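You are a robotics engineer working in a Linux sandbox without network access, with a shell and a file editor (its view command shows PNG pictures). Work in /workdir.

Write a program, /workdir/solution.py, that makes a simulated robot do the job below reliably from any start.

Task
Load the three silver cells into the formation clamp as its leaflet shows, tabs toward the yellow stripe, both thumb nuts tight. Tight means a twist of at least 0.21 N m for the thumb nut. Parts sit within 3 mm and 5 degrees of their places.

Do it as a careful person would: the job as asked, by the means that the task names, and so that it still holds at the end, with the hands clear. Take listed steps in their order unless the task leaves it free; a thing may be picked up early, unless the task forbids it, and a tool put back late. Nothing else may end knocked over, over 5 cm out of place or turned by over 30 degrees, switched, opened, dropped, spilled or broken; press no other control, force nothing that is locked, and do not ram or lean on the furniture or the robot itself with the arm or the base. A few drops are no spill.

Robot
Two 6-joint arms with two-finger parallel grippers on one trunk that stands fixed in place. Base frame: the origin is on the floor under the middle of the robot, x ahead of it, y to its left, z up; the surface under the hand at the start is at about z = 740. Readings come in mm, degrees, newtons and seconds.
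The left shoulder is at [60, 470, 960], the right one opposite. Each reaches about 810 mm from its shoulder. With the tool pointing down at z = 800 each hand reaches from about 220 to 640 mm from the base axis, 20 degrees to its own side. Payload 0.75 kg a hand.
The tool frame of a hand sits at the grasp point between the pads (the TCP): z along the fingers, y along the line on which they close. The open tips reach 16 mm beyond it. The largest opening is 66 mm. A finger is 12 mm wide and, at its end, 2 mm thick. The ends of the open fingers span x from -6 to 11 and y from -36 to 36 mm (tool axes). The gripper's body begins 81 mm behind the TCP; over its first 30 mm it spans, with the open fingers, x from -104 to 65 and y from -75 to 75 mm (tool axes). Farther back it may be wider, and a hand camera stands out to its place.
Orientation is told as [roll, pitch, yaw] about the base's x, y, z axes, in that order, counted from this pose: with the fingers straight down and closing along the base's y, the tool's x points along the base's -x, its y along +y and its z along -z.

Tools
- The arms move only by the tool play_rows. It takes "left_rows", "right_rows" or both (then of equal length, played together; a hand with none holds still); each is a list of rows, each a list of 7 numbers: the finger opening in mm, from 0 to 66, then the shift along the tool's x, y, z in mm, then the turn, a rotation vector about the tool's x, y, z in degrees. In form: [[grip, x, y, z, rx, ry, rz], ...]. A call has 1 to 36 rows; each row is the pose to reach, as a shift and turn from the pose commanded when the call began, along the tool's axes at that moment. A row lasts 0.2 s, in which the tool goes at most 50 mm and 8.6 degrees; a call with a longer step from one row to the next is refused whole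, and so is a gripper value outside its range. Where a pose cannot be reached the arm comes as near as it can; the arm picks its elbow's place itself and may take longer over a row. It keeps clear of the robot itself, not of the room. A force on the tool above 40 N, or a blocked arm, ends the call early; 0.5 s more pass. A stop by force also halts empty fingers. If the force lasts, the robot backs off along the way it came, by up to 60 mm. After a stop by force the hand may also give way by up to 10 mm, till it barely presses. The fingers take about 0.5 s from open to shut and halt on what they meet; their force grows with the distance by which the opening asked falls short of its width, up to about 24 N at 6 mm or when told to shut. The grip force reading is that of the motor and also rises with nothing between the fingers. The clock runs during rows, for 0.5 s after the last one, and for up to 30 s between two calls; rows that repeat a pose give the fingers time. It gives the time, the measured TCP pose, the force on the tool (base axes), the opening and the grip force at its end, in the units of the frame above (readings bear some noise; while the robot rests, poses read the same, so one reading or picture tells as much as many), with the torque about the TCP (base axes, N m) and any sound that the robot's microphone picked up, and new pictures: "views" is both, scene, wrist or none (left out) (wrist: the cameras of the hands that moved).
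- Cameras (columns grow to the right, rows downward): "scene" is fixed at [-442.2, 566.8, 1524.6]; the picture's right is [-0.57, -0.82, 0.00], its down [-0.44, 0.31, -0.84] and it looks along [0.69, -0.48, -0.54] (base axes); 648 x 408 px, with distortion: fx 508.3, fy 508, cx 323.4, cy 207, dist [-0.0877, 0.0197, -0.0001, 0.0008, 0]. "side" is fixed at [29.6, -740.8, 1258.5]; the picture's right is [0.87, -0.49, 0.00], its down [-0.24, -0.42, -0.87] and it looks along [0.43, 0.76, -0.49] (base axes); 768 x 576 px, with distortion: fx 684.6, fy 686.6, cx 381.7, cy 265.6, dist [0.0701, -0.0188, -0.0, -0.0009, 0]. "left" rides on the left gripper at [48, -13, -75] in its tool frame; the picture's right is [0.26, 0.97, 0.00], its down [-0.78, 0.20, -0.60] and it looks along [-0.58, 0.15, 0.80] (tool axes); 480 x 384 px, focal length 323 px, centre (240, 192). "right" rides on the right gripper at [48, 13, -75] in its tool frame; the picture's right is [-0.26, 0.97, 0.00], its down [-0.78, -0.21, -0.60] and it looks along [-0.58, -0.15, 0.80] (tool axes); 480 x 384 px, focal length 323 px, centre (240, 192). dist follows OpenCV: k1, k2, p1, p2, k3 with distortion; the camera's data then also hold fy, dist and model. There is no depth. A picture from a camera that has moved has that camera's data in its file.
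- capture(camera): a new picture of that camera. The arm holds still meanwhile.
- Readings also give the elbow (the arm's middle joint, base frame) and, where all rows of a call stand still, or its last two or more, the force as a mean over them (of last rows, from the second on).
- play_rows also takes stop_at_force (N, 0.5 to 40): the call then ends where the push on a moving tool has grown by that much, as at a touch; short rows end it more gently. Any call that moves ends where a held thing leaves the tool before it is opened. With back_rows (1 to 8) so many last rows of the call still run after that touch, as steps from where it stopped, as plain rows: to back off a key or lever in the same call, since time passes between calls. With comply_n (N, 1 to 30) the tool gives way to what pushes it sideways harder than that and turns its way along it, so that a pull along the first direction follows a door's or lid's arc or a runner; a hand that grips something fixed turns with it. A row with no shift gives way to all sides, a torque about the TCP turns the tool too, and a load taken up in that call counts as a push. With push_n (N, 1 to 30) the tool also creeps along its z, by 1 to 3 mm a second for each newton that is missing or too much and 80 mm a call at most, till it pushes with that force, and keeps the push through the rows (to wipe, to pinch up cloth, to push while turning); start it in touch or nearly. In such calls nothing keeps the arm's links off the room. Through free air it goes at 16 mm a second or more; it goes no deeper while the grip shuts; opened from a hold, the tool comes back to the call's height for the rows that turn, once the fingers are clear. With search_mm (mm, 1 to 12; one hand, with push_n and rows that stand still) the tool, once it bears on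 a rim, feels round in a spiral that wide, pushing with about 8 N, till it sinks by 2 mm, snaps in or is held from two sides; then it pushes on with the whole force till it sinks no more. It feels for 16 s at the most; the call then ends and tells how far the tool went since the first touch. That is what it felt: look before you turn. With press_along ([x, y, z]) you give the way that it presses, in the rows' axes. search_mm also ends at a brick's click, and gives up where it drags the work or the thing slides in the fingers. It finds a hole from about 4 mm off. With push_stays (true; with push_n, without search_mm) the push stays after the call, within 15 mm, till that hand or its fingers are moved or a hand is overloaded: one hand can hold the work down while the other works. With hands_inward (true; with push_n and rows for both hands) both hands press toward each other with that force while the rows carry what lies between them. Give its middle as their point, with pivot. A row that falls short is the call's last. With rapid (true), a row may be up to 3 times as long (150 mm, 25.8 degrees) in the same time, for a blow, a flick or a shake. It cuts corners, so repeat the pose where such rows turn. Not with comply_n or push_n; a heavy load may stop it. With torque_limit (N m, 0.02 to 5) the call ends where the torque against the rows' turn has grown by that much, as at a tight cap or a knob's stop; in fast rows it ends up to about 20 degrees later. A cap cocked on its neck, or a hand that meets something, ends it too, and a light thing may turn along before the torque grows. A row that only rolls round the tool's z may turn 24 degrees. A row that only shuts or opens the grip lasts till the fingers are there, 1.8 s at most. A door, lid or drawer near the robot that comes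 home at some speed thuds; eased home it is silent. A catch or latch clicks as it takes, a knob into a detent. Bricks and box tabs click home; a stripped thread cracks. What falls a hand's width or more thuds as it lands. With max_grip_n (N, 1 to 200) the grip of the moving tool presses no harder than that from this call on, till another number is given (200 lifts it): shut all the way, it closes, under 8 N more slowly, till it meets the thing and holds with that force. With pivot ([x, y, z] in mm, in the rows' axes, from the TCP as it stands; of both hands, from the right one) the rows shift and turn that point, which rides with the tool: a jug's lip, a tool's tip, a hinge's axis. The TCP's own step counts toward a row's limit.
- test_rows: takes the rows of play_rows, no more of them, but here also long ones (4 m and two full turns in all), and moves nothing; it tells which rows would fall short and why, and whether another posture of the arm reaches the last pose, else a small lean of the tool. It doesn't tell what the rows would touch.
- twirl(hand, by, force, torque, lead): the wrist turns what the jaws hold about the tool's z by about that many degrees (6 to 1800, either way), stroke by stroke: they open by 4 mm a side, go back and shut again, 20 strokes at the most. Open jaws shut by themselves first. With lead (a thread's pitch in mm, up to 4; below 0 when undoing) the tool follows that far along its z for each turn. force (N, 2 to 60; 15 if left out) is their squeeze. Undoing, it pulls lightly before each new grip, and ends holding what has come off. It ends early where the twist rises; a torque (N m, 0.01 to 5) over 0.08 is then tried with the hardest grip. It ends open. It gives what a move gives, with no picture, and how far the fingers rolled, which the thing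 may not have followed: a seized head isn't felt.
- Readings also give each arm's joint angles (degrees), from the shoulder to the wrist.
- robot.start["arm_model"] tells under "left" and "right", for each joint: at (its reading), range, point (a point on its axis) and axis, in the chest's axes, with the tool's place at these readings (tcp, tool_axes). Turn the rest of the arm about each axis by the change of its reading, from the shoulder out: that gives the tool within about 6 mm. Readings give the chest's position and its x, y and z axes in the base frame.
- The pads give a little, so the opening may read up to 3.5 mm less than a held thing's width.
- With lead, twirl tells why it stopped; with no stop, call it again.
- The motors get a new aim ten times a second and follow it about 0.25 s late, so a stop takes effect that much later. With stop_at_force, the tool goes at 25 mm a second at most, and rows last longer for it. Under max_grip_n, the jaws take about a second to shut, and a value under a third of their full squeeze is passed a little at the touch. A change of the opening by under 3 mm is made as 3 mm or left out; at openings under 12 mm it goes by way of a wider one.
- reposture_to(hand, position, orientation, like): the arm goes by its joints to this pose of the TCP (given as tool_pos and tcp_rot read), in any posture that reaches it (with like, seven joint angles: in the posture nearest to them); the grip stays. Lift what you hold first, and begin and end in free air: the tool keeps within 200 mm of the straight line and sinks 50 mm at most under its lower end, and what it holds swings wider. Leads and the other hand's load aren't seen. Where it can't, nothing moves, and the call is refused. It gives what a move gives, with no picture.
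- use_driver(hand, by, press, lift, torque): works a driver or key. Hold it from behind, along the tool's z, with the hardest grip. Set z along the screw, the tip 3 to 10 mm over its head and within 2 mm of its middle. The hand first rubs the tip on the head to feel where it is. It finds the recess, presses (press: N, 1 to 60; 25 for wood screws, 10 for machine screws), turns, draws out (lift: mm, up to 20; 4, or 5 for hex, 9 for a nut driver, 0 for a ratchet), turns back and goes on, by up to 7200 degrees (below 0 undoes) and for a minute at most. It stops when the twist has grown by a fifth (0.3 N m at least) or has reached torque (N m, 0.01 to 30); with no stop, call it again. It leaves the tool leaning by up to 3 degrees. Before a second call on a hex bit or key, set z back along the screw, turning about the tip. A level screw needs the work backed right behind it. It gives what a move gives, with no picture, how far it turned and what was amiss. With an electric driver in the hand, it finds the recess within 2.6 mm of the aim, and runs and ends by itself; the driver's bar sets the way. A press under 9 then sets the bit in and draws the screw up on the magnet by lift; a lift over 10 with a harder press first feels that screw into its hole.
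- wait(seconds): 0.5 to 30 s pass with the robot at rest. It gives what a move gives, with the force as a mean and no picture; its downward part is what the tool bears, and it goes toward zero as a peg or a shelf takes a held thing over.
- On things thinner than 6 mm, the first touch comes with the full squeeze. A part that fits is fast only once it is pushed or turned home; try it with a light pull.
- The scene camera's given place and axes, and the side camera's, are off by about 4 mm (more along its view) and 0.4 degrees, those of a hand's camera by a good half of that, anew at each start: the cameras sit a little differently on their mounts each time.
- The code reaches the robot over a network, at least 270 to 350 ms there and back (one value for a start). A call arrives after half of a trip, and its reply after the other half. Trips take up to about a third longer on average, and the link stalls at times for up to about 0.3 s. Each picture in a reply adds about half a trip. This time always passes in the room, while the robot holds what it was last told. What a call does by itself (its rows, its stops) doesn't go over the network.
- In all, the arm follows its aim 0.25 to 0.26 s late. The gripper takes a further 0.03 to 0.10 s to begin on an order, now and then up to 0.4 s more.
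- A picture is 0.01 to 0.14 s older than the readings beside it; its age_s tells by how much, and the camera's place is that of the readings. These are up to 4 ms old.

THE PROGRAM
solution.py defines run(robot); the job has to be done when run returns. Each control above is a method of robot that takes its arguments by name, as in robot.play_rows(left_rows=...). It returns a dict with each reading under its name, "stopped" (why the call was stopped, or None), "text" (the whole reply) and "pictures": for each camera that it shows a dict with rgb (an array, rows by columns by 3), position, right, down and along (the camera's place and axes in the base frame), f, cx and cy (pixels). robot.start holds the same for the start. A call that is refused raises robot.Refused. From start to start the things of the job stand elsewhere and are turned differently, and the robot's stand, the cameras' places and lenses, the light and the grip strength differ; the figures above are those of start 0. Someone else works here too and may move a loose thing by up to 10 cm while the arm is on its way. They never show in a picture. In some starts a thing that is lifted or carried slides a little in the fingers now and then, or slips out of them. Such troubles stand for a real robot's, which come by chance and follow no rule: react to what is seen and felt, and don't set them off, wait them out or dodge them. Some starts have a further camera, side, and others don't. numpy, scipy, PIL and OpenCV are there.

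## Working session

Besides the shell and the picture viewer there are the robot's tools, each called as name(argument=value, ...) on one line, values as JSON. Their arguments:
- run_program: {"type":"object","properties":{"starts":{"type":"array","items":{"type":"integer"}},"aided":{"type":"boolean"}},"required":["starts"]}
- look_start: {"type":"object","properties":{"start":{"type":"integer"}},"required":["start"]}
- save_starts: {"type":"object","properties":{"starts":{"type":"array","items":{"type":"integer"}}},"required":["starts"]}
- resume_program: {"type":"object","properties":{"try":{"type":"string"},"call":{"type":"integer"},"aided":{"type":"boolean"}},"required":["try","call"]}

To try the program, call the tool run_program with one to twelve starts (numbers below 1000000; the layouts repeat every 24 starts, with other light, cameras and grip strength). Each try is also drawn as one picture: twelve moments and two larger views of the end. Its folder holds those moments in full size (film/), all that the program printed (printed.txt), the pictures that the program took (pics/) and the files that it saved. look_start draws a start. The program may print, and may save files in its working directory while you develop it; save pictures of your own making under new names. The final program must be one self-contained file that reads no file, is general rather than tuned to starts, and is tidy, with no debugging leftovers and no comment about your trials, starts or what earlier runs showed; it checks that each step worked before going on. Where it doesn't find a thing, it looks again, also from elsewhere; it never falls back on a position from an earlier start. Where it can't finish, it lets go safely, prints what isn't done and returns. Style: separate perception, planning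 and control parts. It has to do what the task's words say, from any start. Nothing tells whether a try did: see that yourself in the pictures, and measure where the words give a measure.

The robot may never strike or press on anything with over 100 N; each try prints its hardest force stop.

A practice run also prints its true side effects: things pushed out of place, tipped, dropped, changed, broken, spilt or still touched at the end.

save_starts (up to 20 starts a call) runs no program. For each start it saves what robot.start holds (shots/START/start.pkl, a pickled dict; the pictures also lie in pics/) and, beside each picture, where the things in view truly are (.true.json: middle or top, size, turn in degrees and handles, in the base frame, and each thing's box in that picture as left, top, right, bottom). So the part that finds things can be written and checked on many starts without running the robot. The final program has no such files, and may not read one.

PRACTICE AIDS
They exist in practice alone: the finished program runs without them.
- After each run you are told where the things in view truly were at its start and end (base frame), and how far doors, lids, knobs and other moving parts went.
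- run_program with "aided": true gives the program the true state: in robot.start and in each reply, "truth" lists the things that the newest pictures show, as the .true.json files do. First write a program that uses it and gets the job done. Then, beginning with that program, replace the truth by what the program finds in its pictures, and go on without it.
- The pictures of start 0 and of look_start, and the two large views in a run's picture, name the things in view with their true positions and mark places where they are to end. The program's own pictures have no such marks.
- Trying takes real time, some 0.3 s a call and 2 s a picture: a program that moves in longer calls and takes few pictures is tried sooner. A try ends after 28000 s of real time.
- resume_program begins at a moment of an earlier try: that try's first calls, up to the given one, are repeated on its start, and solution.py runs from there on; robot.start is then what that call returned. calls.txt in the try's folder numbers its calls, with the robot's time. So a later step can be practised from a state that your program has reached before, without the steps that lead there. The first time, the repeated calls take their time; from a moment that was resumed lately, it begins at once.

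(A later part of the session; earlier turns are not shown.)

```bash
cd /workdir && cat dev/t_barfix.py && cat dev/shadow.py && cat dev/devlog.py
```

```text
import sys,re; sys.path.insert(0,'/workdir/dev')
from shadow import *
for s in sys.argv[1:]:
    R=Run('033_start'+s); L=open(R.dir+'/log.txt').read()
    m=re.search(r'\[(\d+)/[^\n]*plan === bar (\w+) grip\(0, (-?\d+), 4.5\)[^\n]*final True',L); n=int(m[1])
    cks=[int(f[-8:-4]) for f in glob.glob(R.dir+'/ck_*.bin')]; n0=max(c for c in cks if c<=n)
    if n0!=n: print(s,'relay'); continue
    w=R.restore(n); arm=[a for a in w.arms if a.side==m[2]][0]; bar=[p for p in w.scene.parts if p.kind=='bar'][0]; out=[]; held=False
    for i in range(n+1,n+36):
        nm,kw,res=R.log[i]
        if nm=='capture':
            side,p=R.picture(i)
            if side!=arm.side: break
            if not held: bar.firmness=UNSURE
            h=arm.hold; v=w.scene.observe(arm,p)
            if not held: bar.firmness=UNSURE; fit_part(v,bar,w.scene.things,(10,5,2.5)); out.append('S(%.1f %.1f %.1f %d/%d)'%(*bar.pose[:3,3],bar.matched,bar.expected))
            else:
                d=difference(arm.hold,h); e=bar.pose[:3,3]-w.scene.base.pose[:3,3]*(1,1,0)
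                out.append('H[%.1f %.1f|%d%%]'%(d[0],d[2],100*bar.agreement)+('(%.1f %.1f %.1f)'%tuple(e) if 80<e[2]<106 else ''))
        else:
            for a in w.arms:
                if a.side+'_rows' in kw:
                    a.read(res); g=kw[a.side+'_rows'][-1][0]
                    if a is arm and g==0 and not held:
                        held=True; y=float(m[3]); T=inverse(bar.pose)@arm.tool
                        gr=Grasp(arm,Grip((0,y,4.5),24),hand_pose((0,0,0),90 if T[0,1]<0 else 270))
                        arm.held,arm.hold=bar,pinched(inverse(arm.tool)@bar.pose,gr)
                    elif a is arm and g>0 and held: break
            else: continue
            break
    print(s,' '.join(out))
"""Feeds a run's logged replies to a restored worker (no decisions)."""
import sys,pickle,glob,io,zlib,numpy as np,cv2
sys.path.insert(0,'/workdir'); np.set_printoptions(suppress=True,linewidth=160,precision=2)
import solution as S
from solution import *
def fp(T): return '(%.1f %.1f %.1f y%.1f t%.1f)'%(*T[:3,3],yaw_of(T),tilt_of(T))
class Run:
    def __init__(s,run):
        s.dir='/workdir/runs/'+run; s.log=pickle.load(open(s.dir+'/calls.pkl','rb'))
        s.pics=[p for p in sorted(glob.glob(s.dir+'/pics/*.png')+glob.glob(s.dir+'/pics/*.jpg')) if not p.split('/')[-1].startswith('000')]
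        s.n={}; k=0
        for i,(n,kw,res) in enumerate(s.log):
            if n=='capture': s.n[i]=k; k+=1
        s.pics=s.pics[-k:] or [p for p in sorted(glob.glob(s.dir+'/raw/*')) if not p.split('/')[-1].startswith('000') and not p.endswith('json')][-k:]
    def picture(s,i):
        side=s.log[i][1]['camera']; p=dict(s.log[i][2]['pictures'][side]); p['rgb']=(cv2.imread(s.pics[s.n[i]]) if s.pics else s.from_overlay(s.n[i]+1))[:,:,::-1].copy(); return side,p
    def from_overlay(s,k):
        im=cv2.imread(s.dir+'/ov_%03d.jpg'%k); return cv2.resize(cv2.medianBlur(im,7),None,fx=.5,fy=.5,interpolation=cv2.INTER_AREA)
    def restore(s,n):
        class U(pickle.Unpickler):
            def persistent_load(u,p): return None if p=='robot' else getattr(S,p)
        w=U(io.BytesIO(zlib.decompress(open(s.dir+'/ck_%04d.bin'%n,'rb').read()))).load(); w.scene.ground=w.scene.ground.astype(np.float32); return w
    def feed(s,w,a,b,after=None):
        for i in range(a+1,b+1):
            n,kw,res=s.log[i]
            if n=='capture':
                side,p=s.picture(i); arm=[x for x in w.arms if x.side==side][0]; v=w.scene.observe(arm,p)
                if after: after(i,arm,v)
            else:
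                for arm in w.arms:
                    if arm.side+'_rows' in kw: arm.read(res)
import pickle as _pickle, time as _time, traceback as _tb
_OUT=open('log.txt','w',buffering=1)
def dlog(*a):
    print('[%d/%d t%d]'%(len(ROBOT.log)-1,ROBOT.npic,ROBOT.log[-1][2].get('time_s',0)),*a,file=_OUT)
def fp(T):
    return '(%.1f %.1f %.1f y%.1f t%.1f)'%(*T[:3,3],yaw_of(T),tilt_of(T))
def overlay(view,things,k=2):
    im=cv2.resize(np.ascontiguousarray(view.rgb[:,:,::-1].astype(np.uint8)),None,fx=k,fy=k,interpolation=cv2.INTER_CUBIC)
    eye=view.camera[:3,3]
    for t in things:
        for s in t.solids:
            l,_,_=s.visible_edges(apply(inverse(t.pose),eye)); X=apply(t.pose,l)
            if not len(X): continue
            ok=~hidden(X,eye,things,t)&view.shows(view.project(X))&(apply(inverse(view.camera),X)[:,2]>20)
            for p in view.project(X[ok]): cv2.circle(im,(int((p[0]+.5)*k),int((p[1]+.5)*k)),1,(0,0,255),-1)
        e=t.expected; m=match_edges(view,t,things,2.5); t.expected=e
        if len(m):
            r,b,_=edge_equations(view,t,m); ok=np.abs(r)<1.25*np.hypot(1,MODEL_ERROR*np.linalg.norm(b[:,:3],axis=1))
            for p in view.project(apply(t.pose,m[ok,:3])): cv2.circle(im,(int((p[0]+.5)*k),int((p[1]+.5)*k)),1,(0,255,0),-1)
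    return im
class _Logged:
    def __init__(s,r): s._r=r; s.start=r.start; s.Refused=r.Refused; s.log=[('start',{},s._pack(r.start))]; s.npic=0
    def _pack(s,d):
        d=dict(d); d['pictures']={c:{**p,'rgb':None} for c,p in d.get('pictures',{}).items() if c in('left','right')}; return d
    def __getattr__(s,n):
        def call(**kw):
            try: res=getattr(s._r,n)(**kw)
            except s.Refused as e: s.log.append((n,kw,{'refused':str(e)})); raise
            s.log.append((n,kw,s._pack(res))); s.npic+=n=='capture'
            if res.get('stopped'): dlog('STOPPED',n,res['stopped'])
            ex=[l for l in res.get('text','').split('\n') if not l.startswith(('stops so far','time_s','left_','right_','chest','left joints','right joints')) and n!='capture']
            if ex: dlog('TEXT',n,' | '.join(ex)[:600])
            return res
        return call
if 'Worker' in globals():
    _observe=Scene.observe
    def _obs(self,arm,picture,*a,**k):
        pred=arm.calibration.true_tool(arm.reading); v=_observe(self,arm,picture,*a,**k); d=difference(arm.tool,pred)
        dlog('look',arm.side[0],'(%.0f %.0f %.0f)'%tuple(apply(arm.tool,PINCH)),'corr %.1f %.1f %.1f'%tuple(d[:3]),' '.join('%s %d/%d'%(t.kind[:3],t.matched,t.expected) for t in self.things if t.expected>15),'|',' '.join(t.kind[:3]+fp(t.pose) for t in self.things[1:] if (t is arm.held or t.placed or t is self.base) and t.matched>25))
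        if SAVE: cv2.imwrite('ov_%03d.jpg'%ROBOT.npic,overlay(self.view(arm,picture,v.camera),self.things),[cv2.IMWRITE_JPEG_QUALITY,85])
        return v
    Scene.observe=_obs
    _discover=Scene.discover
    def _disc(self,*a,**k):
        old=list(self.parts); t=_time.process_time(); r=_discover(self,*a,**k)
        dlog('discover %.1fs'%(_time.process_time()-t),' '.join('%s%s %d/%d'%(p.kind,fp(p.pose),p.matched,p.expected) for p in self.parts if p not in old)); return r
    Scene.discover=_disc
    def _wrap(cls,name,fmt):
        f=getattr(cls,name)
        def g(self,*a,**k):
            n=len(ROBOT.log); r=f(self,*a,**k); dlog(name,fmt(self,r,*a,**k),'(%d calls)'%(len(ROBOT.log)-n)); return r
        setattr(cls,name,g)
    def _err(arm,frame,target):
        d=-difference(target,arm.tool@frame); return '%s %s'%(d[:3].round(1).tolist(),np.degrees(d[3:]).round(1).tolist())
    _wrap(Arm,'align',lambda s,r,fr,t,*a,**k:'%s %s'%(r,_err(s,fr,t)))
    _wrap(Arm,'sink',lambda s,r,fr,t,*a,**k:'%s z=%.1f F=%s'%(_err(s,fr,t),(s.tool@fr)[2,3],s.reply[s.side+'_wrist_force']))
    _wrap(Arm,'feel',lambda s,r,fr,t,*a,**k:'%s z=%.1f F=%s'%(_err(s,fr,t),(s.tool@fr)[2,3],s.reply[s.side+'_wrist_force']))
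    _wrap(Arm,'glide',lambda s,r,g,*a,**k:_err(s,TIPS,g@TIPS))
    _wrap(Worker,'recover',lambda s,r,*a:'!!! recovered')
    _wrap(Arm,'screw',lambda s,r,c,*a,**k:'%s%s -> %.0f %s tips %s tw=%.2f open %.1f'%(a,list(k.values()),*r,((s.tool@TIPS)[:3,3]-c).round(1).tolist(),s.twist,s.opening))
    _wrap(Worker,'swing_back',lambda s,r,arm,nut,d:'%.0f h=%.1f tips %s'%(d,counted_height(nut),((arm.tool@TIPS)[:3,3]-nut.pose[:3,3]).round(1).tolist()))
    _wrap(Arm,'idle_twist',lambda s,r:'%.3f'%r)
    _wrap(Worker,'tighten',lambda s,r,arm,nut,*a:'net %.2f'%nut.twist)
    _wr=Arm.wring
    def _wring(self,c,e):
        n=len(ROBOT.log); t0=(self.tool@TIPS)[:3,3]; r=_wr(self,c,e)
        dlog('wring',[round(-float(np.dot(x[2][self.side+'_wrist_torque'],self.reading[:3,2])),2) for x in ROBOT.log[n:]],'open',[x[2][self.side+'_gripper_width'] for x in ROBOT.log[n:]],'tips',(t0-c).round(1).tolist(),((self.tool@TIPS)[:3,3]-c).round(1).tolist()); return r
    Arm.wring=_wring
    _wrap(Worker,'find_clamp',lambda s,r:'!!! '+fp(s.scene.base.pose))
    _work=Worker.work
    def _wk(self):
        try: _work(self)
        except Exception: dlog(_tb.format_exc()); raise
    Worker.work=_wk
    _sf=stroke_for
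    def stroke_for(*a):
        r=_sf(*a); dlog('stroke_for',r and (r[0].side,fp(r[1]),r[2])); return r
    _wd=Worker.wind
    def _wind(self,*a): ckpt(self,'wind'); r=_wd(self,*a); dlog('=== wind',a[0].twist); return r
    Worker.wind=_wind
    _wrap(Arm,'set_grip',lambda s,r,*a,**k:'%s -> %.1f f=%.1f'%(a,s.opening,s.reply[s.side+'_grip_force']))
    _wrap(Worker,'plan',lambda s,m,*a,**k:'=== %s %s grip%s lean %.0f skew %.0f cost %.1f final %s %s -> %s'%(m.part.kind,m.grasp.arm.side,m.grasp.grip.point,angle_between(m.grasp.tool[:3,2],-UP),gap(m.approach,m.grasp.tool)[1],m.cost,m.final,fp(m.source),fp(m.destination)))
    _fh=Scene.follow_held
    def _held(self,arm,view):
        h=arm.hold; _fh(self,arm,view); d=difference(arm.hold,h); dlog('  held %d/%d change'%(arm.held.matched,arm.held.expected),d[:3].round(1).tolist(),np.degrees(d[3:]).round(1).tolist(),'open %.1f'%arm.opening)
    Scene.follow_held=_held
    _trim=Arm.trim
    def _tr(self,frame,step,*a,**k):
        b=self.tool@frame; r=_trim(self,frame,step,*a,**k); d=difference(self.tool@frame,b)
        print('[%d] trim'%(len(ROBOT.log)-1),step[:3].round(1).tolist(),np.degrees(step[3:]).round(1).tolist(),'got',d[:3].round(1).tolist(),np.degrees(d[3:]).round(1).tolist(),'at',fp(self.tool@frame),'lead',(self.command-self.joints).round(2).tolist(),self.reply[self.side+'_wrist_force'],file=_FINE); return r
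    Arm.trim=_tr
    _FINE=open('fine.txt','w',buffering=1)
    def ckpt(w,tag=''):
        import io
        class P(_pickle.Pickler):
            def persistent_id(s,o):
                if o is ROBOT: return 'robot'
                if isinstance(o,type) and globals().get(o.__name__) is o and o.__module__==Worker.__module__: return o.__name__
        g=w.scene.ground; w.scene.ground=g.astype(np.float16); b=io.BytesIO(); P(b).dump(w); w.scene.ground=g
        import zlib; n=len(ROBOT.log)-1+OFFSET; open('ck_%04d.bin'%n,'wb').write(zlib.compress(b.getvalue())); dlog('CKPT',n,tag)
    def restore(path):
        import io,zlib
        global OFFSET
        class U(_pickle.Unpickler):
            def persistent_load(s,p): return ROBOT if p=='robot' else globals()[p]
        w=U(io.BytesIO(zlib.decompress(open(path,'rb').read()))).load(); w.scene.ground=w.scene.ground.astype(np.float32); OFFSET=int(path[-8:-4]); globals()['W']=w; return w
    _ds=Worker.do_step
    def _step(self,*a): ckpt(self,a); return _ds(self,*a)
    Worker.do_step=_step
OFFSET=0
def _init(self,*a): Exception.__init__(self,*a); dlog('!!! SETBACK',*a)
Setback.__init__=_init
SAVE=True
_run=run
def run(robot):
    r=_Logged(robot); globals()['ROBOT']=r
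    try: _run(r)
    except Exception: dlog(_tb.format_exc()); raise
    finally:
        if type(robot).__name__!='Replay': _pickle.dump(r.log,open('calls.pkl','wb'))
        print('cpu %.0f'%_time.process_time())
```

```bash
cd /workdir && cat src/a_geometry.py src/b_models.py
```

```text
from dataclasses import dataclass
from itertools import product

import cv2
import numpy as np
from scipy.spatial.transform import Rotation

# ======================================================================
# Geometry (millimetres; poses are 4 x 4 matrices)
# ======================================================================

X_AXIS, Y_AXIS, UP = np.eye(3)
FINGERS_DOWN = np.diag([-1.0, 1.0, -1.0])
TURNED_OVER = np.diag([-1.0, 1.0, -1.0, 1.0])


def pose(position=(0, 0, 0), axes=np.eye(3)):
    out = np.zeros(np.broadcast_shapes(np.shape(position)[:-1], np.shape(axes)[:-2]) + (4, 4))
    out[..., :3, :3], out[..., :3, 3], out[..., 3, 3] = axes, position, 1
    return out


def inverse(frame):
    return np.linalg.inv(frame)


def apply(frame, points):
    return np.asarray(points, float) @ frame[:3, :3].T + frame[:3, 3]


def unit(vector):
    vector = np.asarray(vector, float)
    return vector / (np.linalg.norm(vector, axis=-1, keepdims=True) + 1e-12)


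def rotation(vector):
    """Rotation matrices of rotation vectors in radians."""
    matrices = Rotation.from_rotvec(np.array(vector, float).reshape(-1, 3)).as_matrix()
    return matrices.reshape(np.shape(vector)[:-1] + (3, 3))


def rotation_vector(matrix):
    return Rotation.from_matrix(matrix).as_rotvec()


def turn(axis, degrees):
    return rotation(unit(axis) * np.radians(degrees)[..., None])


def orthonormal(matrix):
    left, _, right = np.linalg.svd(matrix)
    return left @ right


def swing(source, target):
    """Smallest rotation that takes one direction to another."""
    axis = np.cross(source, target)
    return rotation(unit(axis) * np.arctan2(np.linalg.norm(axis), np.dot(source, target)))


def angle_between(first, second):
    return np.degrees(np.arccos(np.clip(np.dot(unit(first), unit(second)), -1, 1)))


def flat_pose(x, y, z, yaw=0.0):
    return pose((x, y, z), turn(UP, yaw))


def yaw_of(frame):
    return np.degrees(np.arctan2(frame[1, 0] - frame[0, 1], frame[0, 0] + frame[1, 1]))


def tilt_of(frame):
    return angle_between(frame[:3, 2], UP)


def upside_down(frame):
    return tilt_of(frame) > 125


def raised(frame, height):
    return pose((0, 0, height)) @ frame


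def nudged(frame, step):
    """The frame shifted by step[:3] and turned about its origin by step[3:], in outer axes."""
    return pose(frame[:3, 3] + step[:3], rotation(step[3:]) @ frame[:3, :3])


def difference(frame, reference):
    """The step for which nudged(reference, step) is the frame."""
    return np.r_[frame[:3, 3] - reference[:3, 3],
                 rotation_vector(frame[:3, :3] @ reference[:3, :3].T)]


def gap(frame, reference):
    """Distance in mm and angle in degrees between two frames."""
    step = difference(frame, reference)
    return np.linalg.norm(step[:3]), np.degrees(np.linalg.norm(step[3:]))


def shortened(vector, length):
    return vector * min(1.0, length / (np.linalg.norm(vector) + 1e-9))


def information(shift, degrees):
    """Inverse covariance of a pose from its spreads along and about the three axes."""
    spread = np.r_[np.broadcast_to(shift, 3), np.radians(np.broadcast_to(degrees, 3))]
    return np.diag(1 / spread ** 2)


# ======================================================================
# Shapes of the kit. A part's frame is the one it has in the clamp: x away
# from the stripe, y along the posts' line, the origin under its middle.
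# ======================================================================


def rectangle(x0, x1, y0, y1):
    return np.array([(x0, y0), (x1, y0), (x1, y1), (x0, y1)], float)


def circle(x, y, radius, corners=32):
    angles = np.arange(corners) * 2 * np.pi / corners
    return np.c_[x + radius * np.cos(angles), y + radius * np.sin(angles)]


def rounded(corners, radius):
    """A right-angled outline with its corners rounded."""
    corners, out = np.array(corners, float), []
    for before, here, after in zip(np.roll(corners, 1, 0), corners, np.roll(corners, -1, 0)):
        back, ahead = unit(before - here), unit(after - here)
        out += [here + radius * (back * (1 - np.sin(a)) + ahead * (1 - np.cos(a)))
                for a in np.linspace(0, np.pi / 2, 4)]
    return np.array(out)


def along_outline(outline, spacing):
    """Evenly spaced points of a closed outline, with the normals to their right."""
    steps = np.roll(outline, -1, 0) - outline
    ends = np.cumsum(np.linalg.norm(steps, axis=1))
    count = max(12, int(ends[-1] / spacing))
    marks = (np.arange(count) + 0.5) * ends[-1] / count
    side = np.searchsorted(ends, marks)
    heading = unit(steps[side])
    points = np.roll(outline, -1, 0)[side] - heading * (ends[side] - marks)[:, None]
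    return points, np.c_[heading[:, 1], -heading[:, 0]]


class Prism:
    """An anticlockwise outline, with holes, between two heights.

    edges says what the camera can follow: "silhouette", "top" (the upper rim alone), "glossy" (the
    silhouette less the walls seen aslant, which act as mirrors), "flanks" (the two sides of a
    cylinder), "round" (silhouette and flanks) or "none".
    """
    LEAST_FACING = {"silhouette": 0, "round": 0, "glossy": 0.5, "top": 1}

    def __init__(self, outline, low, high, paint=None, edges="silhouette", holes=(), spacing=2.5):
        self.outline, self.holes = np.array(outline, float), list(holes)
        self.low, self.high, self.paint, self.edges = low, high, paint, edges
        rings = [along_outline(self.outline, spacing)]
        rings += [along_outline(hole[::-1], 1.5) for hole in self.holes]
        self.rim, self.normals = (np.vstack(column) for column in zip(*rings))
        self.corner = self.outline.min(0) - 2
        size = np.ptp(self.outline, axis=0) + 4
        self.grain = max(0.25, size.max() / 700)
        self.plan = np.zeros((size / self.grain).astype(int)[::-1] + 1, np.uint8)
        for ring, value in [(self.outline, 1)] + [(hole, 0) for hole in self.holes]:
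            cells = np.round((ring - self.corner) / self.grain * 16).astype(np.int32)
            cv2.fillPoly(self.plan, [cells], value, shift=4)
        self.depth = (cv2.distanceTransform(self.plan, cv2.DIST_L2, 5)
                      - cv2.distanceTransform(1 - self.plan, cv2.DIST_L2, 5)) * self.grain

    def depth_at(self, points):
        """How far inside the outline the points lie in plan; below zero outside it."""
        cells = (points[..., :2] - self.corner) / self.grain
        inside = np.clip(cells, 0, np.array(self.plan.shape[::-1]) - 1)
        index = np.round(inside).astype(int)
        return (self.depth[index[..., 1], index[..., 0]]
                - np.linalg.norm(cells - inside, axis=-1) * self.grain)

    def distance(self, points):
        """Distance of points from the solid; below zero inside it."""
        beside = -self.depth_at(points)
        beyond = np.maximum(self.low - points[..., 2], points[..., 2] - self.high)
        return (np.hypot(np.maximum(beside, 0), np.maximum(beyond, 0))
                + np.minimum(np.maximum(beside, beyond), 0))

    def hides(self, eye, points, margin):
        """Which points the solid, widened by the margin, hides from the eye."""
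        rays = points - eye
        rays[np.abs(rays) < 1e-6] = 1e-6
        lower = np.r_[self.outline.min(0) - max(margin, 0), self.low + 0.2]
        upper = np.r_[self.outline.max(0) + max(margin, 0), self.high - 0.2]
        first, second = (lower - eye) / rays, (upper - eye) / rays
        enter = np.maximum(np.minimum(first, second).max(1), 0)
        leave = np.minimum(np.maximum(first, second).min(1), 1)
        hit = enter < leave
        if hit.any():
            stations = enter[hit, None] + (leave - enter)[hit, None] * np.linspace(0, 1, 7)
            hit[hit] = (self.depth_at(eye + stations[..., None] * rays[hit, None]) > -margin).any(1)
        return hit

    def visible_edges(self, eye):
        """Points, tangents and outward directions of the edges that show from the eye."""
        pieces = [np.zeros((3, 0, 3))]
        if self.edges in self.LEAST_FACING:
            near, far = self.high, self.low
            if eye[2] < (self.low + self.high) / 2:
                near, far = far, near
            outward = np.insert(self.normals, 2, 0, 1)
            facing = (unit(eye - np.insert(self.rim, 2, near, 1)) * outward).sum(1) > self.LEAST_FACING[self.edges]
            pieces.append([np.c_[self.rim, np.where(facing, far, near)],
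                           np.cross(UP, outward), outward])
        if self.edges in ("flanks", "round"):
            middle = self.outline.mean(0)
            radius = np.linalg.norm(self.outline[0] - middle)
            toward = eye[:2] - middle
            spread = np.arccos(min(1.0, radius / (np.linalg.norm(toward) + 1e-9)))
            heights = np.arange(self.low + 1, self.high - 0.5, 2.0)
            for side in (-spread, spread) if spread > 0.6 else ():
                angle = np.arctan2(toward[1], toward[0]) + side
                outward = np.tile([np.cos(angle), np.sin(angle), 0], (len(heights), 1))
                pieces.append([np.c_[middle + radius * outward[:, :2], heights],
                               np.tile(UP, (len(heights), 1)), outward])
        return np.concatenate(pieces, axis=1)


# The kit's frame lies on top of the kit board, between the posts of the clamp as laid out.
BOARD_HEIGHT = 748.0
TABLE_LEVEL = -8.0
BASE_TOP = 15.0
STUB_FOOT = 90.0
POST_TOP = 104.0
THREAD_START = 99.0
PITCH = 1.25
POSTS_Y = (-70.0, 70.0)
WAIST_Y = -12.0

BOARD = Prism(rectangle(-190, 150, -320, 320), TABLE_LEVEL, 0, "board", spacing=6)
BASE = Prism(rectangle(-62, 34, -95, 95), 0, BASE_TOP, "steel", "top")
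STRIPE = Prism(rectangle(-61, -52, -90, 90), BASE_TOP, BASE_TOP + 0.01, "stripe", "top")
POSTS = [Prism(circle(0, y, radius), low, high, None, "flanks")
         for y in POSTS_Y for radius, low, high in ((3.5, BASE_TOP, STUB_FOOT), (4, STUB_FOOT, POST_TOP - 1))]
RESTS = [Prism(rectangle(x - 20, x + 20, y - 3, y + 3), 0, 8, None, "none")
         for x in (-120, -12, 96) for y in (-213, -137)]

BORES = [circle(0, y, 4.5) for y in POSTS_Y]
TRAY_OUTLINE = rounded([
    (-16, -86), (16, -86), (16, -57), (26, -57), (26, -27), (16.5, -27), (16.5, 3), (26, 3),
    (26, 57), (16, 57), (16, 86), (-16, 86), (-16, 57), (-50, 57), (-50, 3), (-16.5, 3),
    (-16.5, -27), (-26, -27), (-26, -57), (-16, -57)], 3)
FENCES = [(-13, 13, -53, -50), (-37, 13, 50, 53), (-22, -19, -47, -31), (19, 22, -47, -31),
          (19, 22, 25, 46), (-39, -26, 7, 10), (-47, -44, 28, 35)]
CELL_OUTLINE = rounded([(-18, -49), (18, -49), (18, 49), (-43, 49), (-43, 11), (-18, 11)], 1.5)

SHAPES = {
    "board": [BOARD] + RESTS,
    "base": [BASE, STRIPE] + POSTS,
    "carrier": [Prism(TRAY_OUTLINE, 0, 8, "orange", holes=BORES)]
    + [Prism(rectangle(*fence), 8, 11, None, "none") for fence in FENCES],
    "cell": [Prism(CELL_OUTLINE, 1.8, 2.8, "steel", spacing=2)]
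    + [Prism(rectangle(-56, -43, y - 3.5, y + 3.5), 1.7, 2.3, None, "none") for y in (20, 41.5)],
    "plate": [Prism(TRAY_OUTLINE, 0, 8, "blue", "glossy", holes=BORES)],
    "spring": [Prism(circle(0, 0, 8.9), 1, 24, "yellow", spacing=1.2),
               Prism(circle(0, 0, 8.6), 1, 24, "yellow", "flanks")],
    "bar": [Prism(rectangle(-11.88, 11.88, -86, 86), 0, 8, "black", holes=BORES)],
    "nut": [Prism(circle(0, 0, 15), 5, 14, "yellow", "round", spacing=1.2),
            Prism(circle(0, 0, 8), 0, 5, "yellow", "round", spacing=1.5)],
}
# A nut's knurl mirrors its surroundings, so close fits go by its matt top instead.
FACES = {"nut": Prism(circle(0, 0, 14.4, 64), 13, 14, None, "top", holes=[circle(0, 0, 4.4)], spacing=1.2)}


@dataclass(frozen=True)
class Grip:
    """Where a part can be pinched: across that width, along x at yaw 90 and along y at yaw 0."""
    point: tuple
    width: float
    yaw: float = 90
    cost: float = 0
    final: bool = True


@dataclass(frozen=True)
class Kind:
    """How many there are of a part, and how it is held: depth is from grip point to finger tips."""
    count: int
    height: float
    span: float
    grips: tuple
    depth: float = 3.5
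    squeeze: float = 200
    round: bool = False

    @property
    def middle(self):
        return self.height / 2 * UP


TRAY_GRIPS = (Grip((0, WAIST_Y, 4.5), 33), Grip((-37, 30, 4.5), 54, 0, cost=1.5),
              Grip((0, -72, 4.5), 32, cost=10, final=False), Grip((0, 72, 4.5), 32, cost=10, final=False))
KINDS = {
    "carrier": Kind(3, 8, 70, TRAY_GRIPS),
    "cell": Kind(3, 4, 45, (Grip((0, WAIST_Y, 2), 36), Grip((-31, 30, 2), 38, 0, 3, False)), squeeze=12),
    "plate": Kind(1, 8, 70, TRAY_GRIPS),
    "spring": Kind(2, 25, 0, (Grip((0, 0, 14), 17.5),), depth=5, round=True),
    "bar": Kind(1, 8, 70, (Grip((0, 0, 4.5), 24), Grip((0, -20, 4.5), 24, cost=2), Grip((0, 20, 4.5), 24, cost=2))),
    "nut": Kind(2, 14, 0, (Grip((0, 0, 9.5), 30),), depth=5, round=True),
}


def surface_points(solids, spacing):
    """Points spread over the solids' faces."""
    out = []
    for solid in solids:
        low, high = solid.outline.min(0), solid.outline.max(0)
        grid = np.mgrid[low[0]:high[0]:spacing, low[1]:high[1]:spacing].reshape(2, -1).T
        grid = grid[solid.depth_at(grid) > 0.5]
        rim = along_outline(solid.outline, spacing)[0]
        out += [np.insert(grid, 2, z, 1) for z in (solid.low, solid.high)]
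        for z in np.linspace(solid.low, solid.high, 2 + int((solid.high - solid.low) / spacing)):
            out.append(np.insert(rim, 2, z, 1))
    return np.vstack(out)


def thinned(points, count):
    return points[::max(1, len(points) // count)]


SKINS = {kind: surface_points(solids, 1.3) for kind, solids in SHAPES.items()}


@dataclass(eq=False)
class Thing:
    """A rigid thing, where it is believed to be, and how firmly (None: for certain)."""
    kind: str
    pose: np.ndarray
    firmness: np.ndarray = None
    placed: bool = False
    wound: float = 0.0
    twist: float = 0.0
    expected: int = 0
    matched: int = 0

    @property
    def solids(self):
        return SHAPES[self.kind]

    @property
    def agreement(self):
        return self.matched / max(self.expected, 1)


# The hand, in tool axes. Across a finger, y is counted outward from its pad.
FULL_OPENING = 66.0
PINCH = np.array([3.5, 0.0, 16.1])
FINGER_SECTIONS = np.array([  # z, x from, x to, y from, y to
    (-81, -20.0, 20.0, 4.0, 29.0), (-58, -27.4, 27.0, 7.1, 29.0), (-46, -23.2, 27.0, 6.0, 25.0),
    (-36, -19.7, 18.3, 5.0, 25.5), (-20, -14.1, 15.6, 3.4, 18.3), (16.1, -1.4, 8.4, 0.0, 2.3)])
FINGER_EDGES = np.array([[(-19.4, 4.9, -35), (-1.4, 0, 16.1)], [(-1.4, 0, 16.1), (8.4, 0, 16.1)],
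                         [(8.4, 2.3, 16.1), (11.6, 9.3, 0)]])
HAND_BOXES = np.array([  # lower and upper corners
    [(-22, -75, -110), (22, 75, -80)], [(20, -25, -97), (65, 25, -72)],
    [(-104, -24, -140), (-54, 24, -92)], [(-60, -24, -140), (0, 24, -110)],
    [(-30, -35, -230), (30, 35, -105)]], float)


def finger_corners(opening, side):
    """The four corners of each section of one finger."""
    return np.array([[(x, side * (opening / 2 + y), z) for x in (x0, x1) for y in (y0, y1)]
                     for z, x0, x1, y0, y1 in FINGER_SECTIONS])


class Relief:
    """The height of the work area, cell by cell."""
    GRAIN = 2.0
    CORNER = np.array([-360.0, -700.0])
    SIZE = np.array([400, 700])

    def __init__(self, things, ground=TABLE_LEVEL):
        self.heights = np.zeros(self.SIZE, np.float32) + ground
        for thing in things:
            points = apply(thing.pose, SKINS[thing.kind])
            np.maximum.at(self.heights, self.cells(points), points[:, 2])
        self.spread = {0: self.heights}

    @classmethod
    def grid(cls, height):
        """The middles of all cells, at one height."""
        cells = np.indices(cls.SIZE).transpose(1, 2, 0)
        return np.insert(cls.CORNER + (cells + 0.5) * cls.GRAIN, 2, height, 2)

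    def cells(self, points):
        cells = np.clip(((points[..., :2] - self.CORNER) / self.GRAIN).astype(int), 0, self.SIZE - 1)
        return cells[..., 0], cells[..., 1]

    def under(self, points, radius=0):
        """The greatest height within that radius of each point."""
        if radius not in self.spread:
            width = 2 * round(radius / self.GRAIN) + 1
            disc = cv2.getStructuringElement(cv2.MORPH_ELLIPSE, (width, width))
            self.spread[radius] = cv2.dilate(self.heights, disc)
        return self.spread[radius][self.cells(points)]

    def laid(self, kind, frame):
        """The pose in which a part, let down from that pose without turning, bears on something."""
        points = apply(frame, SKINS[kind])
        return raised(frame, np.percentile(self.under(points) - points[:, 2], 97))

    def settled(self, kind, frame):
        """The pose in which a part, let down from that pose and free to tip, lies lowest."""
        middle = apply(frame, KINDS[kind].middle)
        tips = rotation(np.radians(np.mgrid[-48:49:4, -48:49:4, 0:1].reshape(3, -1).T))
        points = (apply(frame, thinned(SKINS[kind], 1500)) - middle) @ tips.transpose(0, 2, 1)
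        heights = (self.under(points + middle) - points[..., 2]).max(1)
        best = heights.argmin()
        return pose((*middle[:2], heights[best]), tips[best]) @ pose(-middle) @ frame
```

```bash
cd /workdir && cat src/c_vision.py src/c_xsearch.py
```

```text
# ======================================================================
# Perception: pictures, edges and pose fits
# ======================================================================

EDGE_TRUST = {None: 0.5, "steel": 0.5}
MODEL_ERROR = 0.3


def ramp(values, zero, one):
    return np.clip((values - zero) / (one - zero), 0, 1)


def widened(mask, radius):
    disc = cv2.getStructuringElement(cv2.MORPH_ELLIPSE, (2 * radius + 1,) * 2)
    return cv2.dilate(mask.astype(np.uint8), disc) > 0


def sample(image, places):
    places = places.astype(np.float32)
    return cv2.remap(image.astype(np.float32, copy=False), places[..., 0], places[..., 1],
                     cv2.INTER_LINEAR, borderMode=cv2.BORDER_REPLICATE)


class View:
    """One picture of a hand camera, with its colours told relative to the kit board's."""

    def __init__(self, picture, camera, board_colour, covered):
        self.rgb = picture["rgb"].astype(np.float32)
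        self.focal = picture["f"]
        self.centre = np.array([picture["cx"], picture["cy"]]) - 0.5
        self.camera, self.covered = camera, covered
        logs = np.log(cv2.GaussianBlur(self.rgb, (0, 0), 0.7) + 6) - np.log(board_colour + 6)
        self.red, self.blue = logs[..., 0] - logs[..., 1], logs[..., 2] - logs[..., 1]
        self.light = logs.max(2)
        self.paints = {}

    def paint(self, name):
        """For each pixel, how well it agrees with a paint: 0 or less for no, 1 or more for yes."""
        if name not in self.paints:
            self.paints[name] = self.match_paint(name).astype(np.float32)
        return self.paints[name]

    def match_paint(self, name):
        red, blue, light = self.red, self.blue, self.light
        lit = ramp(light, -2.0, -1.5)
        if name == "orange":
            return ramp(red, 0.08, 0.36) * ramp(blue + 1.6 * red, -0.25, 0.0)
        if name == "blue":
            return ramp(blue - red, 0.85, 1.15) * lit
        if name == "yellow":
            return ramp(blue, -0.15, -0.6) * ramp(blue + 1.6 * red, 0.0, -0.25)
        if name == "stripe":
            return ramp(blue, -0.08, -0.33) * ramp(blue + 1.6 * red, 0.05, -0.15)
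        if name == "black":
            return np.clip(0.3 - light, 0, 2.5) / 0.9 * ramp(np.hypot(red, blue), 0.5, 0.3) - 0.7
        warmth = cv2.GaussianBlur(red - blue, (0, 0), 0.8)
        if name == "steel":
            return np.clip(0.05 - warmth, 0, 0.2) / 0.09 * ramp(warmth, -0.45, -0.3) * lit - 0.85
        return ramp(warmth, -0.55, -0.15) * ramp(warmth, 0.5, 0.25) * lit

    def project(self, points):
        local = apply(inverse(self.camera), points)
        return local[..., :2] / np.maximum(local[..., 2:], 1.0) * self.focal + self.centre

    def rays(self, pixels):
        slopes = (pixels - self.centre) / self.focal
        return np.concatenate([slopes, np.ones_like(slopes[..., :1])], -1) @ self.camera[:3, :3].T

    def on_plane(self, pixels, height):
        rays, eye = self.rays(pixels), self.camera[:3, 3]
        return eye + rays * (height - eye[2]) / np.minimum(rays[..., 2:], -0.05)

    def shows(self, pixels, border=3):
        """Which pixels lie in the picture and clear of the fingers."""
        size = np.array(self.covered.shape[::-1])
        index = np.clip(np.round(pixels), 0, size - 1).astype(int)
        inside = ((pixels >= border) & (pixels <= size - 1 - border)).all(-1)
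        return inside & ~self.covered[index[..., 1], index[..., 0]]

    def silhouette(self, things):
        """The pixels that the things take up, the kit board aside."""
        mask = np.zeros(self.covered.shape, np.uint8)
        for thing in things:
            for solid in thing.solids:
                if solid is BOARD:
                    continue
                low, high = (self.project(apply(thing.pose, np.insert(solid.outline, 2, z, 1)))
                             for z in (solid.low, solid.high))
                low, high = (np.clip(16 * ring, -1e5, 1e5).astype(np.int32) for ring in (low, high))
                sides = np.stack([low, high, np.roll(high, 1, 0), np.roll(low, 1, 0)], 1)
                for polygon in [low, high, *sides]:
                    cv2.fillPoly(mask, [polygon], 1, shift=4)
        return mask > 0


def hidden(points, eye, things, owner=None):
    """Which points the things hide from the eye; the owner is the thing they lie on."""
    out = np.zeros(len(points), bool)
    for thing in things:
        into = inverse(thing.pose)
        local, local_eye = apply(into, points), apply(into, eye)
        for solid in thing.solids:
            out |= solid.hides(local_eye, local, -0.7 if thing is owner else 0.7)
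    return out


def edge_offsets(view, pixels, normals, paint, reach):
    """Where, along each normal, the paint ends (px); NaN where it doesn't within reach."""
    steps = np.arange(-reach - 4, reach + 4.1, 0.5)
    across = np.c_[-normals[:, 1], normals[:, 0]]
    lines = pixels[:, None] + steps[:, None] * normals[:, None]
    strips = [lines + side * across[:, None] for side in (-1, 0, 1)]
    colours = np.mean([sample(view.rgb, strip) for strip in strips], 0)
    change = np.zeros(lines.shape[:2])
    change[:, 1:-1] = np.linalg.norm(colours[:, 2:] - colours[:, :-2], axis=2)
    if paint:
        match = np.mean([sample(view.paint(paint), strip) for strip in strips], 0)
        total = np.cumsum(match, 1)
        drop = (total[:, 7:-9] - total[:, 2:-14] - total[:, 13:-3] + total[:, 8:-8]) / 5
    else:
        drop = change[:, 8:-8] / 30
    clear = view.shows(lines, 0)
    clear = clear[:, 8:-8] & clear[:, 3:-13] & clear[:, 13:-3]
    merit = np.minimum(drop, 1) * clear * np.exp(-0.5 * (steps[8:-8] / reach) ** 2)
    best, rows = merit.argmax(1), np.arange(len(pixels))
    found = (drop[rows, best] > 0.35) & clear[rows, best]
    near = np.arange(-3, 4)
    window = change[rows[:, None], best[:, None] + 8 + near]
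    peak = best + 8 + near[(window * np.exp(-0.5 * (near / 3.0) ** 2)).argmax(1)]
    around = change[rows[:, None], peak[:, None] + np.arange(-2, 3)]
    weights = np.maximum(around - 0.5 * around.max(1, keepdims=True), 1e-6)
    offsets = steps[peak] + 0.5 * (weights @ np.arange(-2, 3)) / weights.sum(1)
    return np.where(found, offsets, np.nan)


def match_edges(view, thing, scenery, reach):
    """The thing's visible edge points, their normals in the picture and where each was found."""
    eye, rows = view.camera[:3, 3], []
    own_eye = apply(inverse(thing.pose), eye)
    close_fit = thing.kind in FACES and reach <= 5 and unit(own_eye)[2] > 0.35
    for solid in [FACES[thing.kind]] if close_fit else thing.solids:
        if solid.edges == "none":
            continue
        local, tangents, outward = solid.visible_edges(own_eye)
        points = apply(thing.pose, local)
        pixels = view.project(points)
        keep = view.shows(pixels) & (apply(inverse(view.camera), points)[:, 2] > 20)
        if keep.any():
            keep[keep] = ~hidden(points[keep], eye, scenery, thing)
        alike = [other for other in scenery if other is not thing and other.solids[0].paint == solid.paint]
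        if keep.any() and solid.paint in ("orange", "yellow"):
            keep[keep] = ~hidden(eye + 4 * (points[keep] - eye), eye, alike)
        if not keep.any():
            continue
        local, pixels = local[keep], pixels[keep]
        heading = view.project(apply(thing.pose, local + tangents[keep])) - pixels
        normals = unit(np.c_[heading[:, 1], -heading[:, 0]])
        away = view.project(apply(thing.pose, local + outward[keep])) - pixels
        normals *= np.sign((normals * away).sum(1))[:, None]
        offsets = edge_offsets(view, pixels, normals, solid.paint, reach)
        weight = np.clip(np.linalg.norm(heading, axis=1), 0.2, 1.0) * EDGE_TRUST.get(solid.paint, 1)
        targets = (normals * pixels).sum(1) + offsets
        thing.expected += len(local)
        rows.append(np.c_[local, normals, targets, weight][np.isfinite(offsets)])
    return np.vstack(rows) if rows else np.zeros((0, 7))


def edge_equations(view, thing, matches):
    """Misfits in px, and their slopes against a nudge of the thing and of the camera."""
    points, normals = apply(thing.pose, matches[:, :3]), matches[:, 3:5]
    local = apply(inverse(view.camera), points)
    slopes = local[:, :2] / local[:, 2:]
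    misfit = (normals * (slopes * view.focal + view.centre)).sum(1) - matches[:, 5]
    pull = np.c_[normals, -(normals * slopes).sum(1)] * view.focal / local[:, 2:]
    pull = pull @ view.camera[:3, :3].T
    by_thing = np.c_[pull, np.cross(points - thing.pose[:3, 3], pull)]
    by_camera = -np.c_[pull, np.cross(points - view.camera[:3, 3], pull)]
    return misfit, by_thing, by_camera


def fit_poses(views, things, scenery, camera_firmness=None, reaches=(8, 4, 2.5)):
    """Moves the things, as far as their firmness allows, onto the edges in the views.

    With a camera_firmness, the camera of the only view moves too. Returns the covariance of
    the camera's pose followed by those of the things.
    """
    def frames():
        return [views[0].camera] + [thing.pose for thing in things]

    priors = frames()
    firmness = [camera_firmness] + [thing.firmness for thing in things]
    for reach in reaches:
        for thing in things:
            thing.expected = 0
        matches = [(view, n, match_edges(view, thing, scenery, reach))
                   for view in views for n, thing in enumerate(things, 1)]
        for tolerance in (reach, 0.6 * reach, 0.4 * reach):
            normal, gradient = np.zeros((6 * len(priors),) * 2), np.zeros(6 * len(priors))
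            for n, (frame, firm) in enumerate(zip(frames(), firmness)):
                block = slice(6 * n, 6 * n + 6)
                normal[block, block] = information(1e-4, 1e-4) if firm is None else firm
                gradient[block] = normal[block, block] @ difference(frame, priors[n])
            for thing in things:
                thing.matched = 0
            for view, n, match in matches:
                misfit, by_thing, by_camera = edge_equations(view, things[n - 1], match)
                blur = np.hypot(1, MODEL_ERROR * np.linalg.norm(by_thing[:, :3], axis=1))
                weight = match[:, 6] / (blur * (1 + (misfit / (tolerance * blur)) ** 2)) ** 2
                slopes, index = np.c_[by_camera, by_thing], np.r_[0:6, 6 * n:6 * n + 6]
                normal[np.ix_(index, index)] += slopes.T @ (slopes * weight[:, None])
                gradient[index] += slopes.T @ (misfit * weight)
                things[n - 1].matched += int((np.abs(misfit) < 1.25 * blur).sum())
            step = -np.linalg.solve(normal, gradient).reshape(-1, 6)
            if camera_firmness is not None:
                views[0].camera = nudged(views[0].camera, step[0])
            for thing, move in zip(things, step[1:]):
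                if thing.firmness is not None:
                    thing.pose = nudged(thing.pose, move)
    covariance = np.linalg.inv(normal)
    return [covariance[n:n + 6, n:n + 6] for n in range(0, len(normal), 6)]


def fit_part(view, part, scenery, reaches):
    """Fits one part; a bar that agrees poorly also from guesses along its length, which only its ends tell."""
    start, fits = part.pose, []
    for shift in (0, -7, 7, -14, 14, -21, 21):
        part.pose = start @ pose(shift * Y_AXIS)
        fit_poses([view], [part], scenery, reaches=reaches)
        fits.append((part.matched - (4 if shift else 0), part.matched, part.expected, part.pose))
        if part.kind != "bar" or part.agreement > 0.9:
            break
    _, part.matched, part.expected, part.pose = max(fits, key=lambda fit: fit[0])


def board_colour(picture):
    """The kit board's colour in a picture that shows much of it."""
    rgb = cv2.blur(picture["rgb"], (5, 5)).reshape(-1, 3).astype(float)
    logs = np.log(rgb + 6)
    tint = np.c_[logs[:, 0] - logs[:, 1], logs[:, 2] - logs[:, 1]]
    chosen = (np.abs(tint - (0.05, -0.1)).max(1) < 0.2) & (rgb[:, 1] > 70)
    for radius in (0.08, 0.05, 0.03, 0.03):
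        if not chosen.any():
            return None
        middle = np.median(tint[chosen], 0)
        chosen = (np.linalg.norm(tint - middle, axis=1) < radius) & (rgb[:, 1] > 70)
    return np.median(rgb[chosen], 0) if chosen.mean() > 0.02 else None


def finger_cover(picture, mount, opening, margin=4):
    """The pixels that the fingers take up."""
    cover = np.zeros(picture["rgb"].shape[:2], np.uint8)
    for side in (-1, 1):
        local = apply(inverse(mount), finger_corners(opening, side)[1:])
        pixels = local[..., :2] / np.maximum(local[..., 2:], 2) * picture["f"]
        pixels += (picture["cx"], picture["cy"])
        for pair in zip(pixels, pixels[1:]):
            cv2.fillConvexPoly(cover, cv2.convexHull(np.vstack(pair).astype(np.int32)), 1)
    return widened(cover, margin)


def mount_from_fingers(shots, mount, colour):
    """The camera's place on the hand, from the fingers' outlines in (picture, opening) pairs."""
    views = [View(picture, mount, colour, np.zeros(picture["rgb"].shape[:2], bool))
             for picture, _ in shots]
    shift = np.zeros(3)
    for reach in (20, 14, 8, 4, 2.5):
        slopes, misfits = [], []
        for view, (_, opening), side in ((v, s, side) for v, s in zip(views, shots) for side in (-1, 1)):
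            view.camera = pose(shift) @ mount
            inside = view.project(np.array([0, side * (opening / 2 + 4), -5]))
            for start, end in (FINGER_EDGES + (0, opening / 2, 0)) * (1, side, 1):
                points = start + np.linspace(0.12, 0.88, 14)[:, None] * (end - start)
                pixels = view.project(points)
                normal = unit((pixels[-1] - pixels[0])[::-1] * (1, -1))
                normals = np.tile(normal * np.sign(normal @ (pixels[0] - inside)), (14, 1))
                offsets = edge_offsets(view, pixels, normals, "black", reach)
                rows = np.c_[points, normals, (normals * pixels).sum(1) + offsets]
                misfit, _, by_camera = edge_equations(view, Thing("", np.eye(4)),
                                                      rows[np.isfinite(offsets)])
                slopes.append(by_camera[:, :3])
                misfits.append(misfit)
        slopes, misfits, step = np.vstack(slopes), np.hstack(misfits), np.zeros(3)
        for tolerance in (reach, 0.5 * reach, 0.3 * reach):
            weighted = slopes.T / (1 + ((misfits + slopes @ step) / tolerance) ** 2) ** 2
            step = -np.linalg.solve(weighted @ slopes + np.eye(3), weighted @ misfits + shift)
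        shift += step
    return pose(shift) @ mount


# ======================================================================
# Perception: finding things whose place is not known
# ======================================================================

FLAT = information((12, 12, 0.15), (0.1, 0.1, 20))
ROUGH = information((12, 12, 4), (0.01, 0.01, 20))
ASKEW = information((12, 12, 1.5), (6, 6, 20))
SEARCH_GRID = Relief.grid(0)[50:290, 110:590]
CLAMP_GRID = Relief.grid(0)[110:250, 260:440]


def plan_evidence(views, paint, grid, known):
    """Seen from above, for or against a paint at each grid point: from -1 to 1, 0 if unseen."""
    total, weights = 0, 1e-12
    for view in views:
        pixels = view.project(grid)
        weight = view.shows(pixels) * (sample(view.silhouette(known), pixels) < 0.5)
        weight = weight / np.sum((grid - view.camera[:3, 3]) ** 2, -1)
        total = total + weight * (2 * np.clip(sample(view.paint(paint), pixels), 0, 1) - 1)
        weights = weights + weight
    return (total / weights).astype(np.float32)


def stencil(solid, frame, grain):
    """A filter that answers 1 to a solid's outline filled with its paint and ringed by others."""
    reach = int((np.linalg.norm(solid.outline, axis=1).max() + 10) / grain)
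    offsets = (np.indices((2 * reach + 1,) * 2).transpose(1, 2, 0) - reach) * grain
    depth = solid.depth_at(offsets @ frame[:2, :2])
    inside, ring = depth > 0, (depth < -2) & (depth > -10)
    return ((inside / inside.sum() - ring / ring.sum()) / 2).astype(np.float32)


def best_outline(views, solids, grid, known, yaws=range(0, 360, 5), attitude=np.eye(4)):
    """The score and flat pose of the best match of some solids' outlines on a grid."""
    grain = grid[1, 0, 0] - grid[0, 0, 0]
    evidence = [plan_evidence(views, solid.paint, grid + solid.high * UP, known) for solid in solids]
    best = (-np.inf, None)
    for yaw in yaws:
        frame = flat_pose(0, 0, 0, yaw) @ attitude
        score = np.mean([cv2.filter2D(plan, -1, stencil(solid, frame, grain), borderType=cv2.BORDER_CONSTANT)
                         for plan, solid in zip(evidence, solids)], 0)
        if score.max() > best[0]:
            best = score.max(), pose(grid[np.unravel_index(score.argmax(), score.shape)]) @ frame
    return best


def overlap(views, thing, known):
    """How well a part's silhouettes and the patches of its paint there cover each other."""
    common = either = 0
    for view in views:
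        shape = view.silhouette([thing])
        clear = widened(shape, 4) & ~view.covered & ~view.silhouette(known)
        painted = widened(view.paint(thing.solids[0].paint) > 0.5, 2)
        painted = ~widened(~painted, 2)
        common += (shape & painted & clear).sum()
        either += ((shape | painted) & clear).sum()
    return common / (either + 30)


def best_fit(views, guesses, known, relief):
    """Of (kind, level pose) guesses, the part that fits the views best, with its score.

    A part is taken to lie level and the right way up unless something else fits clearly better.
    """
    fitted = []
    for kind, frame in guesses:
        thing = Thing(kind, relief.laid(kind, frame), ROUGH)
        fit_poses(views, [thing], known + [thing], reaches=(12, 6))
        level = thing.pose
        odd = 0.04 * (tilt_of(level) > 45 and kind != "spring")
        options = [(relief.laid(kind, level), FLAT, odd)]
        tipped = relief.settled(kind, level)
        if gap(tipped, level)[1] > 3:
            options.append((tipped, ASKEW, odd + 0.03))
        for start, firmness, handicap in options:
            thing = Thing(kind, start, firmness)
            thing.firmness = np.linalg.inv(fit_poses(views, [thing], known + [thing], reaches=(6, 4, 2.5))[1])
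            score = (overlap(views, thing, known) + thing.agreement) / 2 - handicap
            fitted.append((score if thing.agreement > 0.4 else 0, thing))
    return max(fitted, key=lambda pair: pair[0])


def find_flat_part(views, kind, known, relief):
    """A carrier, cell, plate or bar that is not among the known things, or None."""
    attitudes = [np.eye(4)] if kind == "bar" else [np.eye(4), TURNED_OVER]
    for grid in (SEARCH_GRID, CLAMP_GRID + 30 * UP, CLAMP_GRID + 60 * UP):
        matches = [best_outline(views, SHAPES[kind][:1], grid, known, attitude=attitude) for attitude in attitudes]
        guesses = [(kind, frame) for score, frame in matches if score > 0.3]
        score, thing = best_fit(views, guesses, known, relief) if guesses else (0, None)
        if score > 0.5:
            return thing
    return None


def yellow_spots(views, known):
    """Where yellow patches of the size of a spring or nut lie, the most often seen first."""
    spots = []
    for view in views:
        mask = (view.paint("yellow") > 0.5) & ~view.covered & ~widened(view.silhouette(known), 2)
        _, _, stats, middles = cv2.connectedComponentsWithStats(widened(mask, 1).astype(np.uint8))
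        points = view.on_plane(middles, 5)
        areas = stats[:, 4] * np.sum((points - view.camera[:3, 3]) ** 2, 1) / view.focal ** 2
        spots += list(points[(areas > 180) & (areas < 1400) & (BOARD.depth_at(points) > -110)
                             & (points[:, 0] < 205)])
    spots, middles = np.reshape(spots, (-1, 3)), []
    while len(spots):
        near = np.linalg.norm(spots[:, None] - spots, axis=2) < 18
        group = near[near.sum(1).argmax()]
        middles.append(spots[group].mean(0))
        spots = spots[~group]
    return middles


def find_round_part(views, spot, kinds, known, relief):
    """The spring or nut, standing or not, that lies at a spot, with its score."""
    attitudes = {"spring": [(0, 0)] + [(yaw, 90) for yaw in range(0, 180, 45)],
                 "nut": [(0, 0), (0, 180)] + [(yaw, 90) for yaw in range(0, 360, 60)]}
    guesses = [(kind, flat_pose(*spot, yaw) @ pose(axes=turn(X_AXIS, tilt)) @ pose(-KINDS[kind].middle))
               for kind in kinds for yaw, tilt in attitudes[kind]]
    return best_fit([view for view in views if view.shows(view.project(spot))], guesses, known, relief)


def sight_lines(view, known):
    """For each pixel, 1 if it shows the bare table, the kit board or something known; else 0."""
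    pixels = np.indices(view.covered.shape)[::-1].transpose(1, 2, 0)
    ground = view.on_plane(pixels, TABLE_LEVEL)
    depth, tint = BOARD.depth_at(ground), np.dstack([view.red, view.blue])
    clear = (depth > -12) & (np.linalg.norm(tint, axis=2) < 0.2) | widened(view.silhouette(known), 3)
    rim = ~view.covered & (depth < -6) & (depth > -30)
    if rim.sum() > 500:
        clear |= np.linalg.norm(tint - np.median(tint[rim], 0), axis=2) < 0.2
    return ~widened(~clear, 1)


class Clutter:
    """What lies beside the kit and is no part of it: the space that no view has seen through."""
    LEVELS = np.r_[0, 30:100:10]

    def __init__(self):
        self.looks = np.zeros((len(self.LEVELS), *Relief.SIZE), np.int16)
        self.free = self.looks > 0

    def carve(self, view, known):
        clear = sight_lines(view, known)
        for looks, free, level in zip(self.looks, self.free, self.LEVELS):
            pixels = view.project(Relief.grid(TABLE_LEVEL + level))
            seen = view.shows(pixels)
            looks += seen
            free |= seen & (sample(clear, pixels) > 0.5)

    def heights(self):
        """Heights to allow for where the bare table does not show, and for what overhangs from there."""
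        grid = Relief.grid(TABLE_LEVEL)
        bare = (BOARD.depth_at(grid) > -6) | (grid[..., 0] < BOARD.outline[:, 0].min()) | self.free[0]
        foreign = widened(~widened(bare, 6), 6)
        inward = cv2.distanceTransform(foreign.astype(np.uint8), cv2.DIST_L2, 5) * Relief.GRAIN
        beyond = grid[..., 0] - BOARD.outline[:, 0].max()
        heights = np.minimum(1.5 * inward, np.where(beyond > 50, 270, 100))
        around = widened(foreign & (beyond < 0), 25)
        for looks, free, level in zip(self.looks[1:], self.free[1:], self.LEVELS[1:]):
            hull = around & (looks >= 2) & ~free
            heights = np.maximum(heights, (level + 8) * widened(~widened(~hull, 4), 6))
        return TABLE_LEVEL + heights
```

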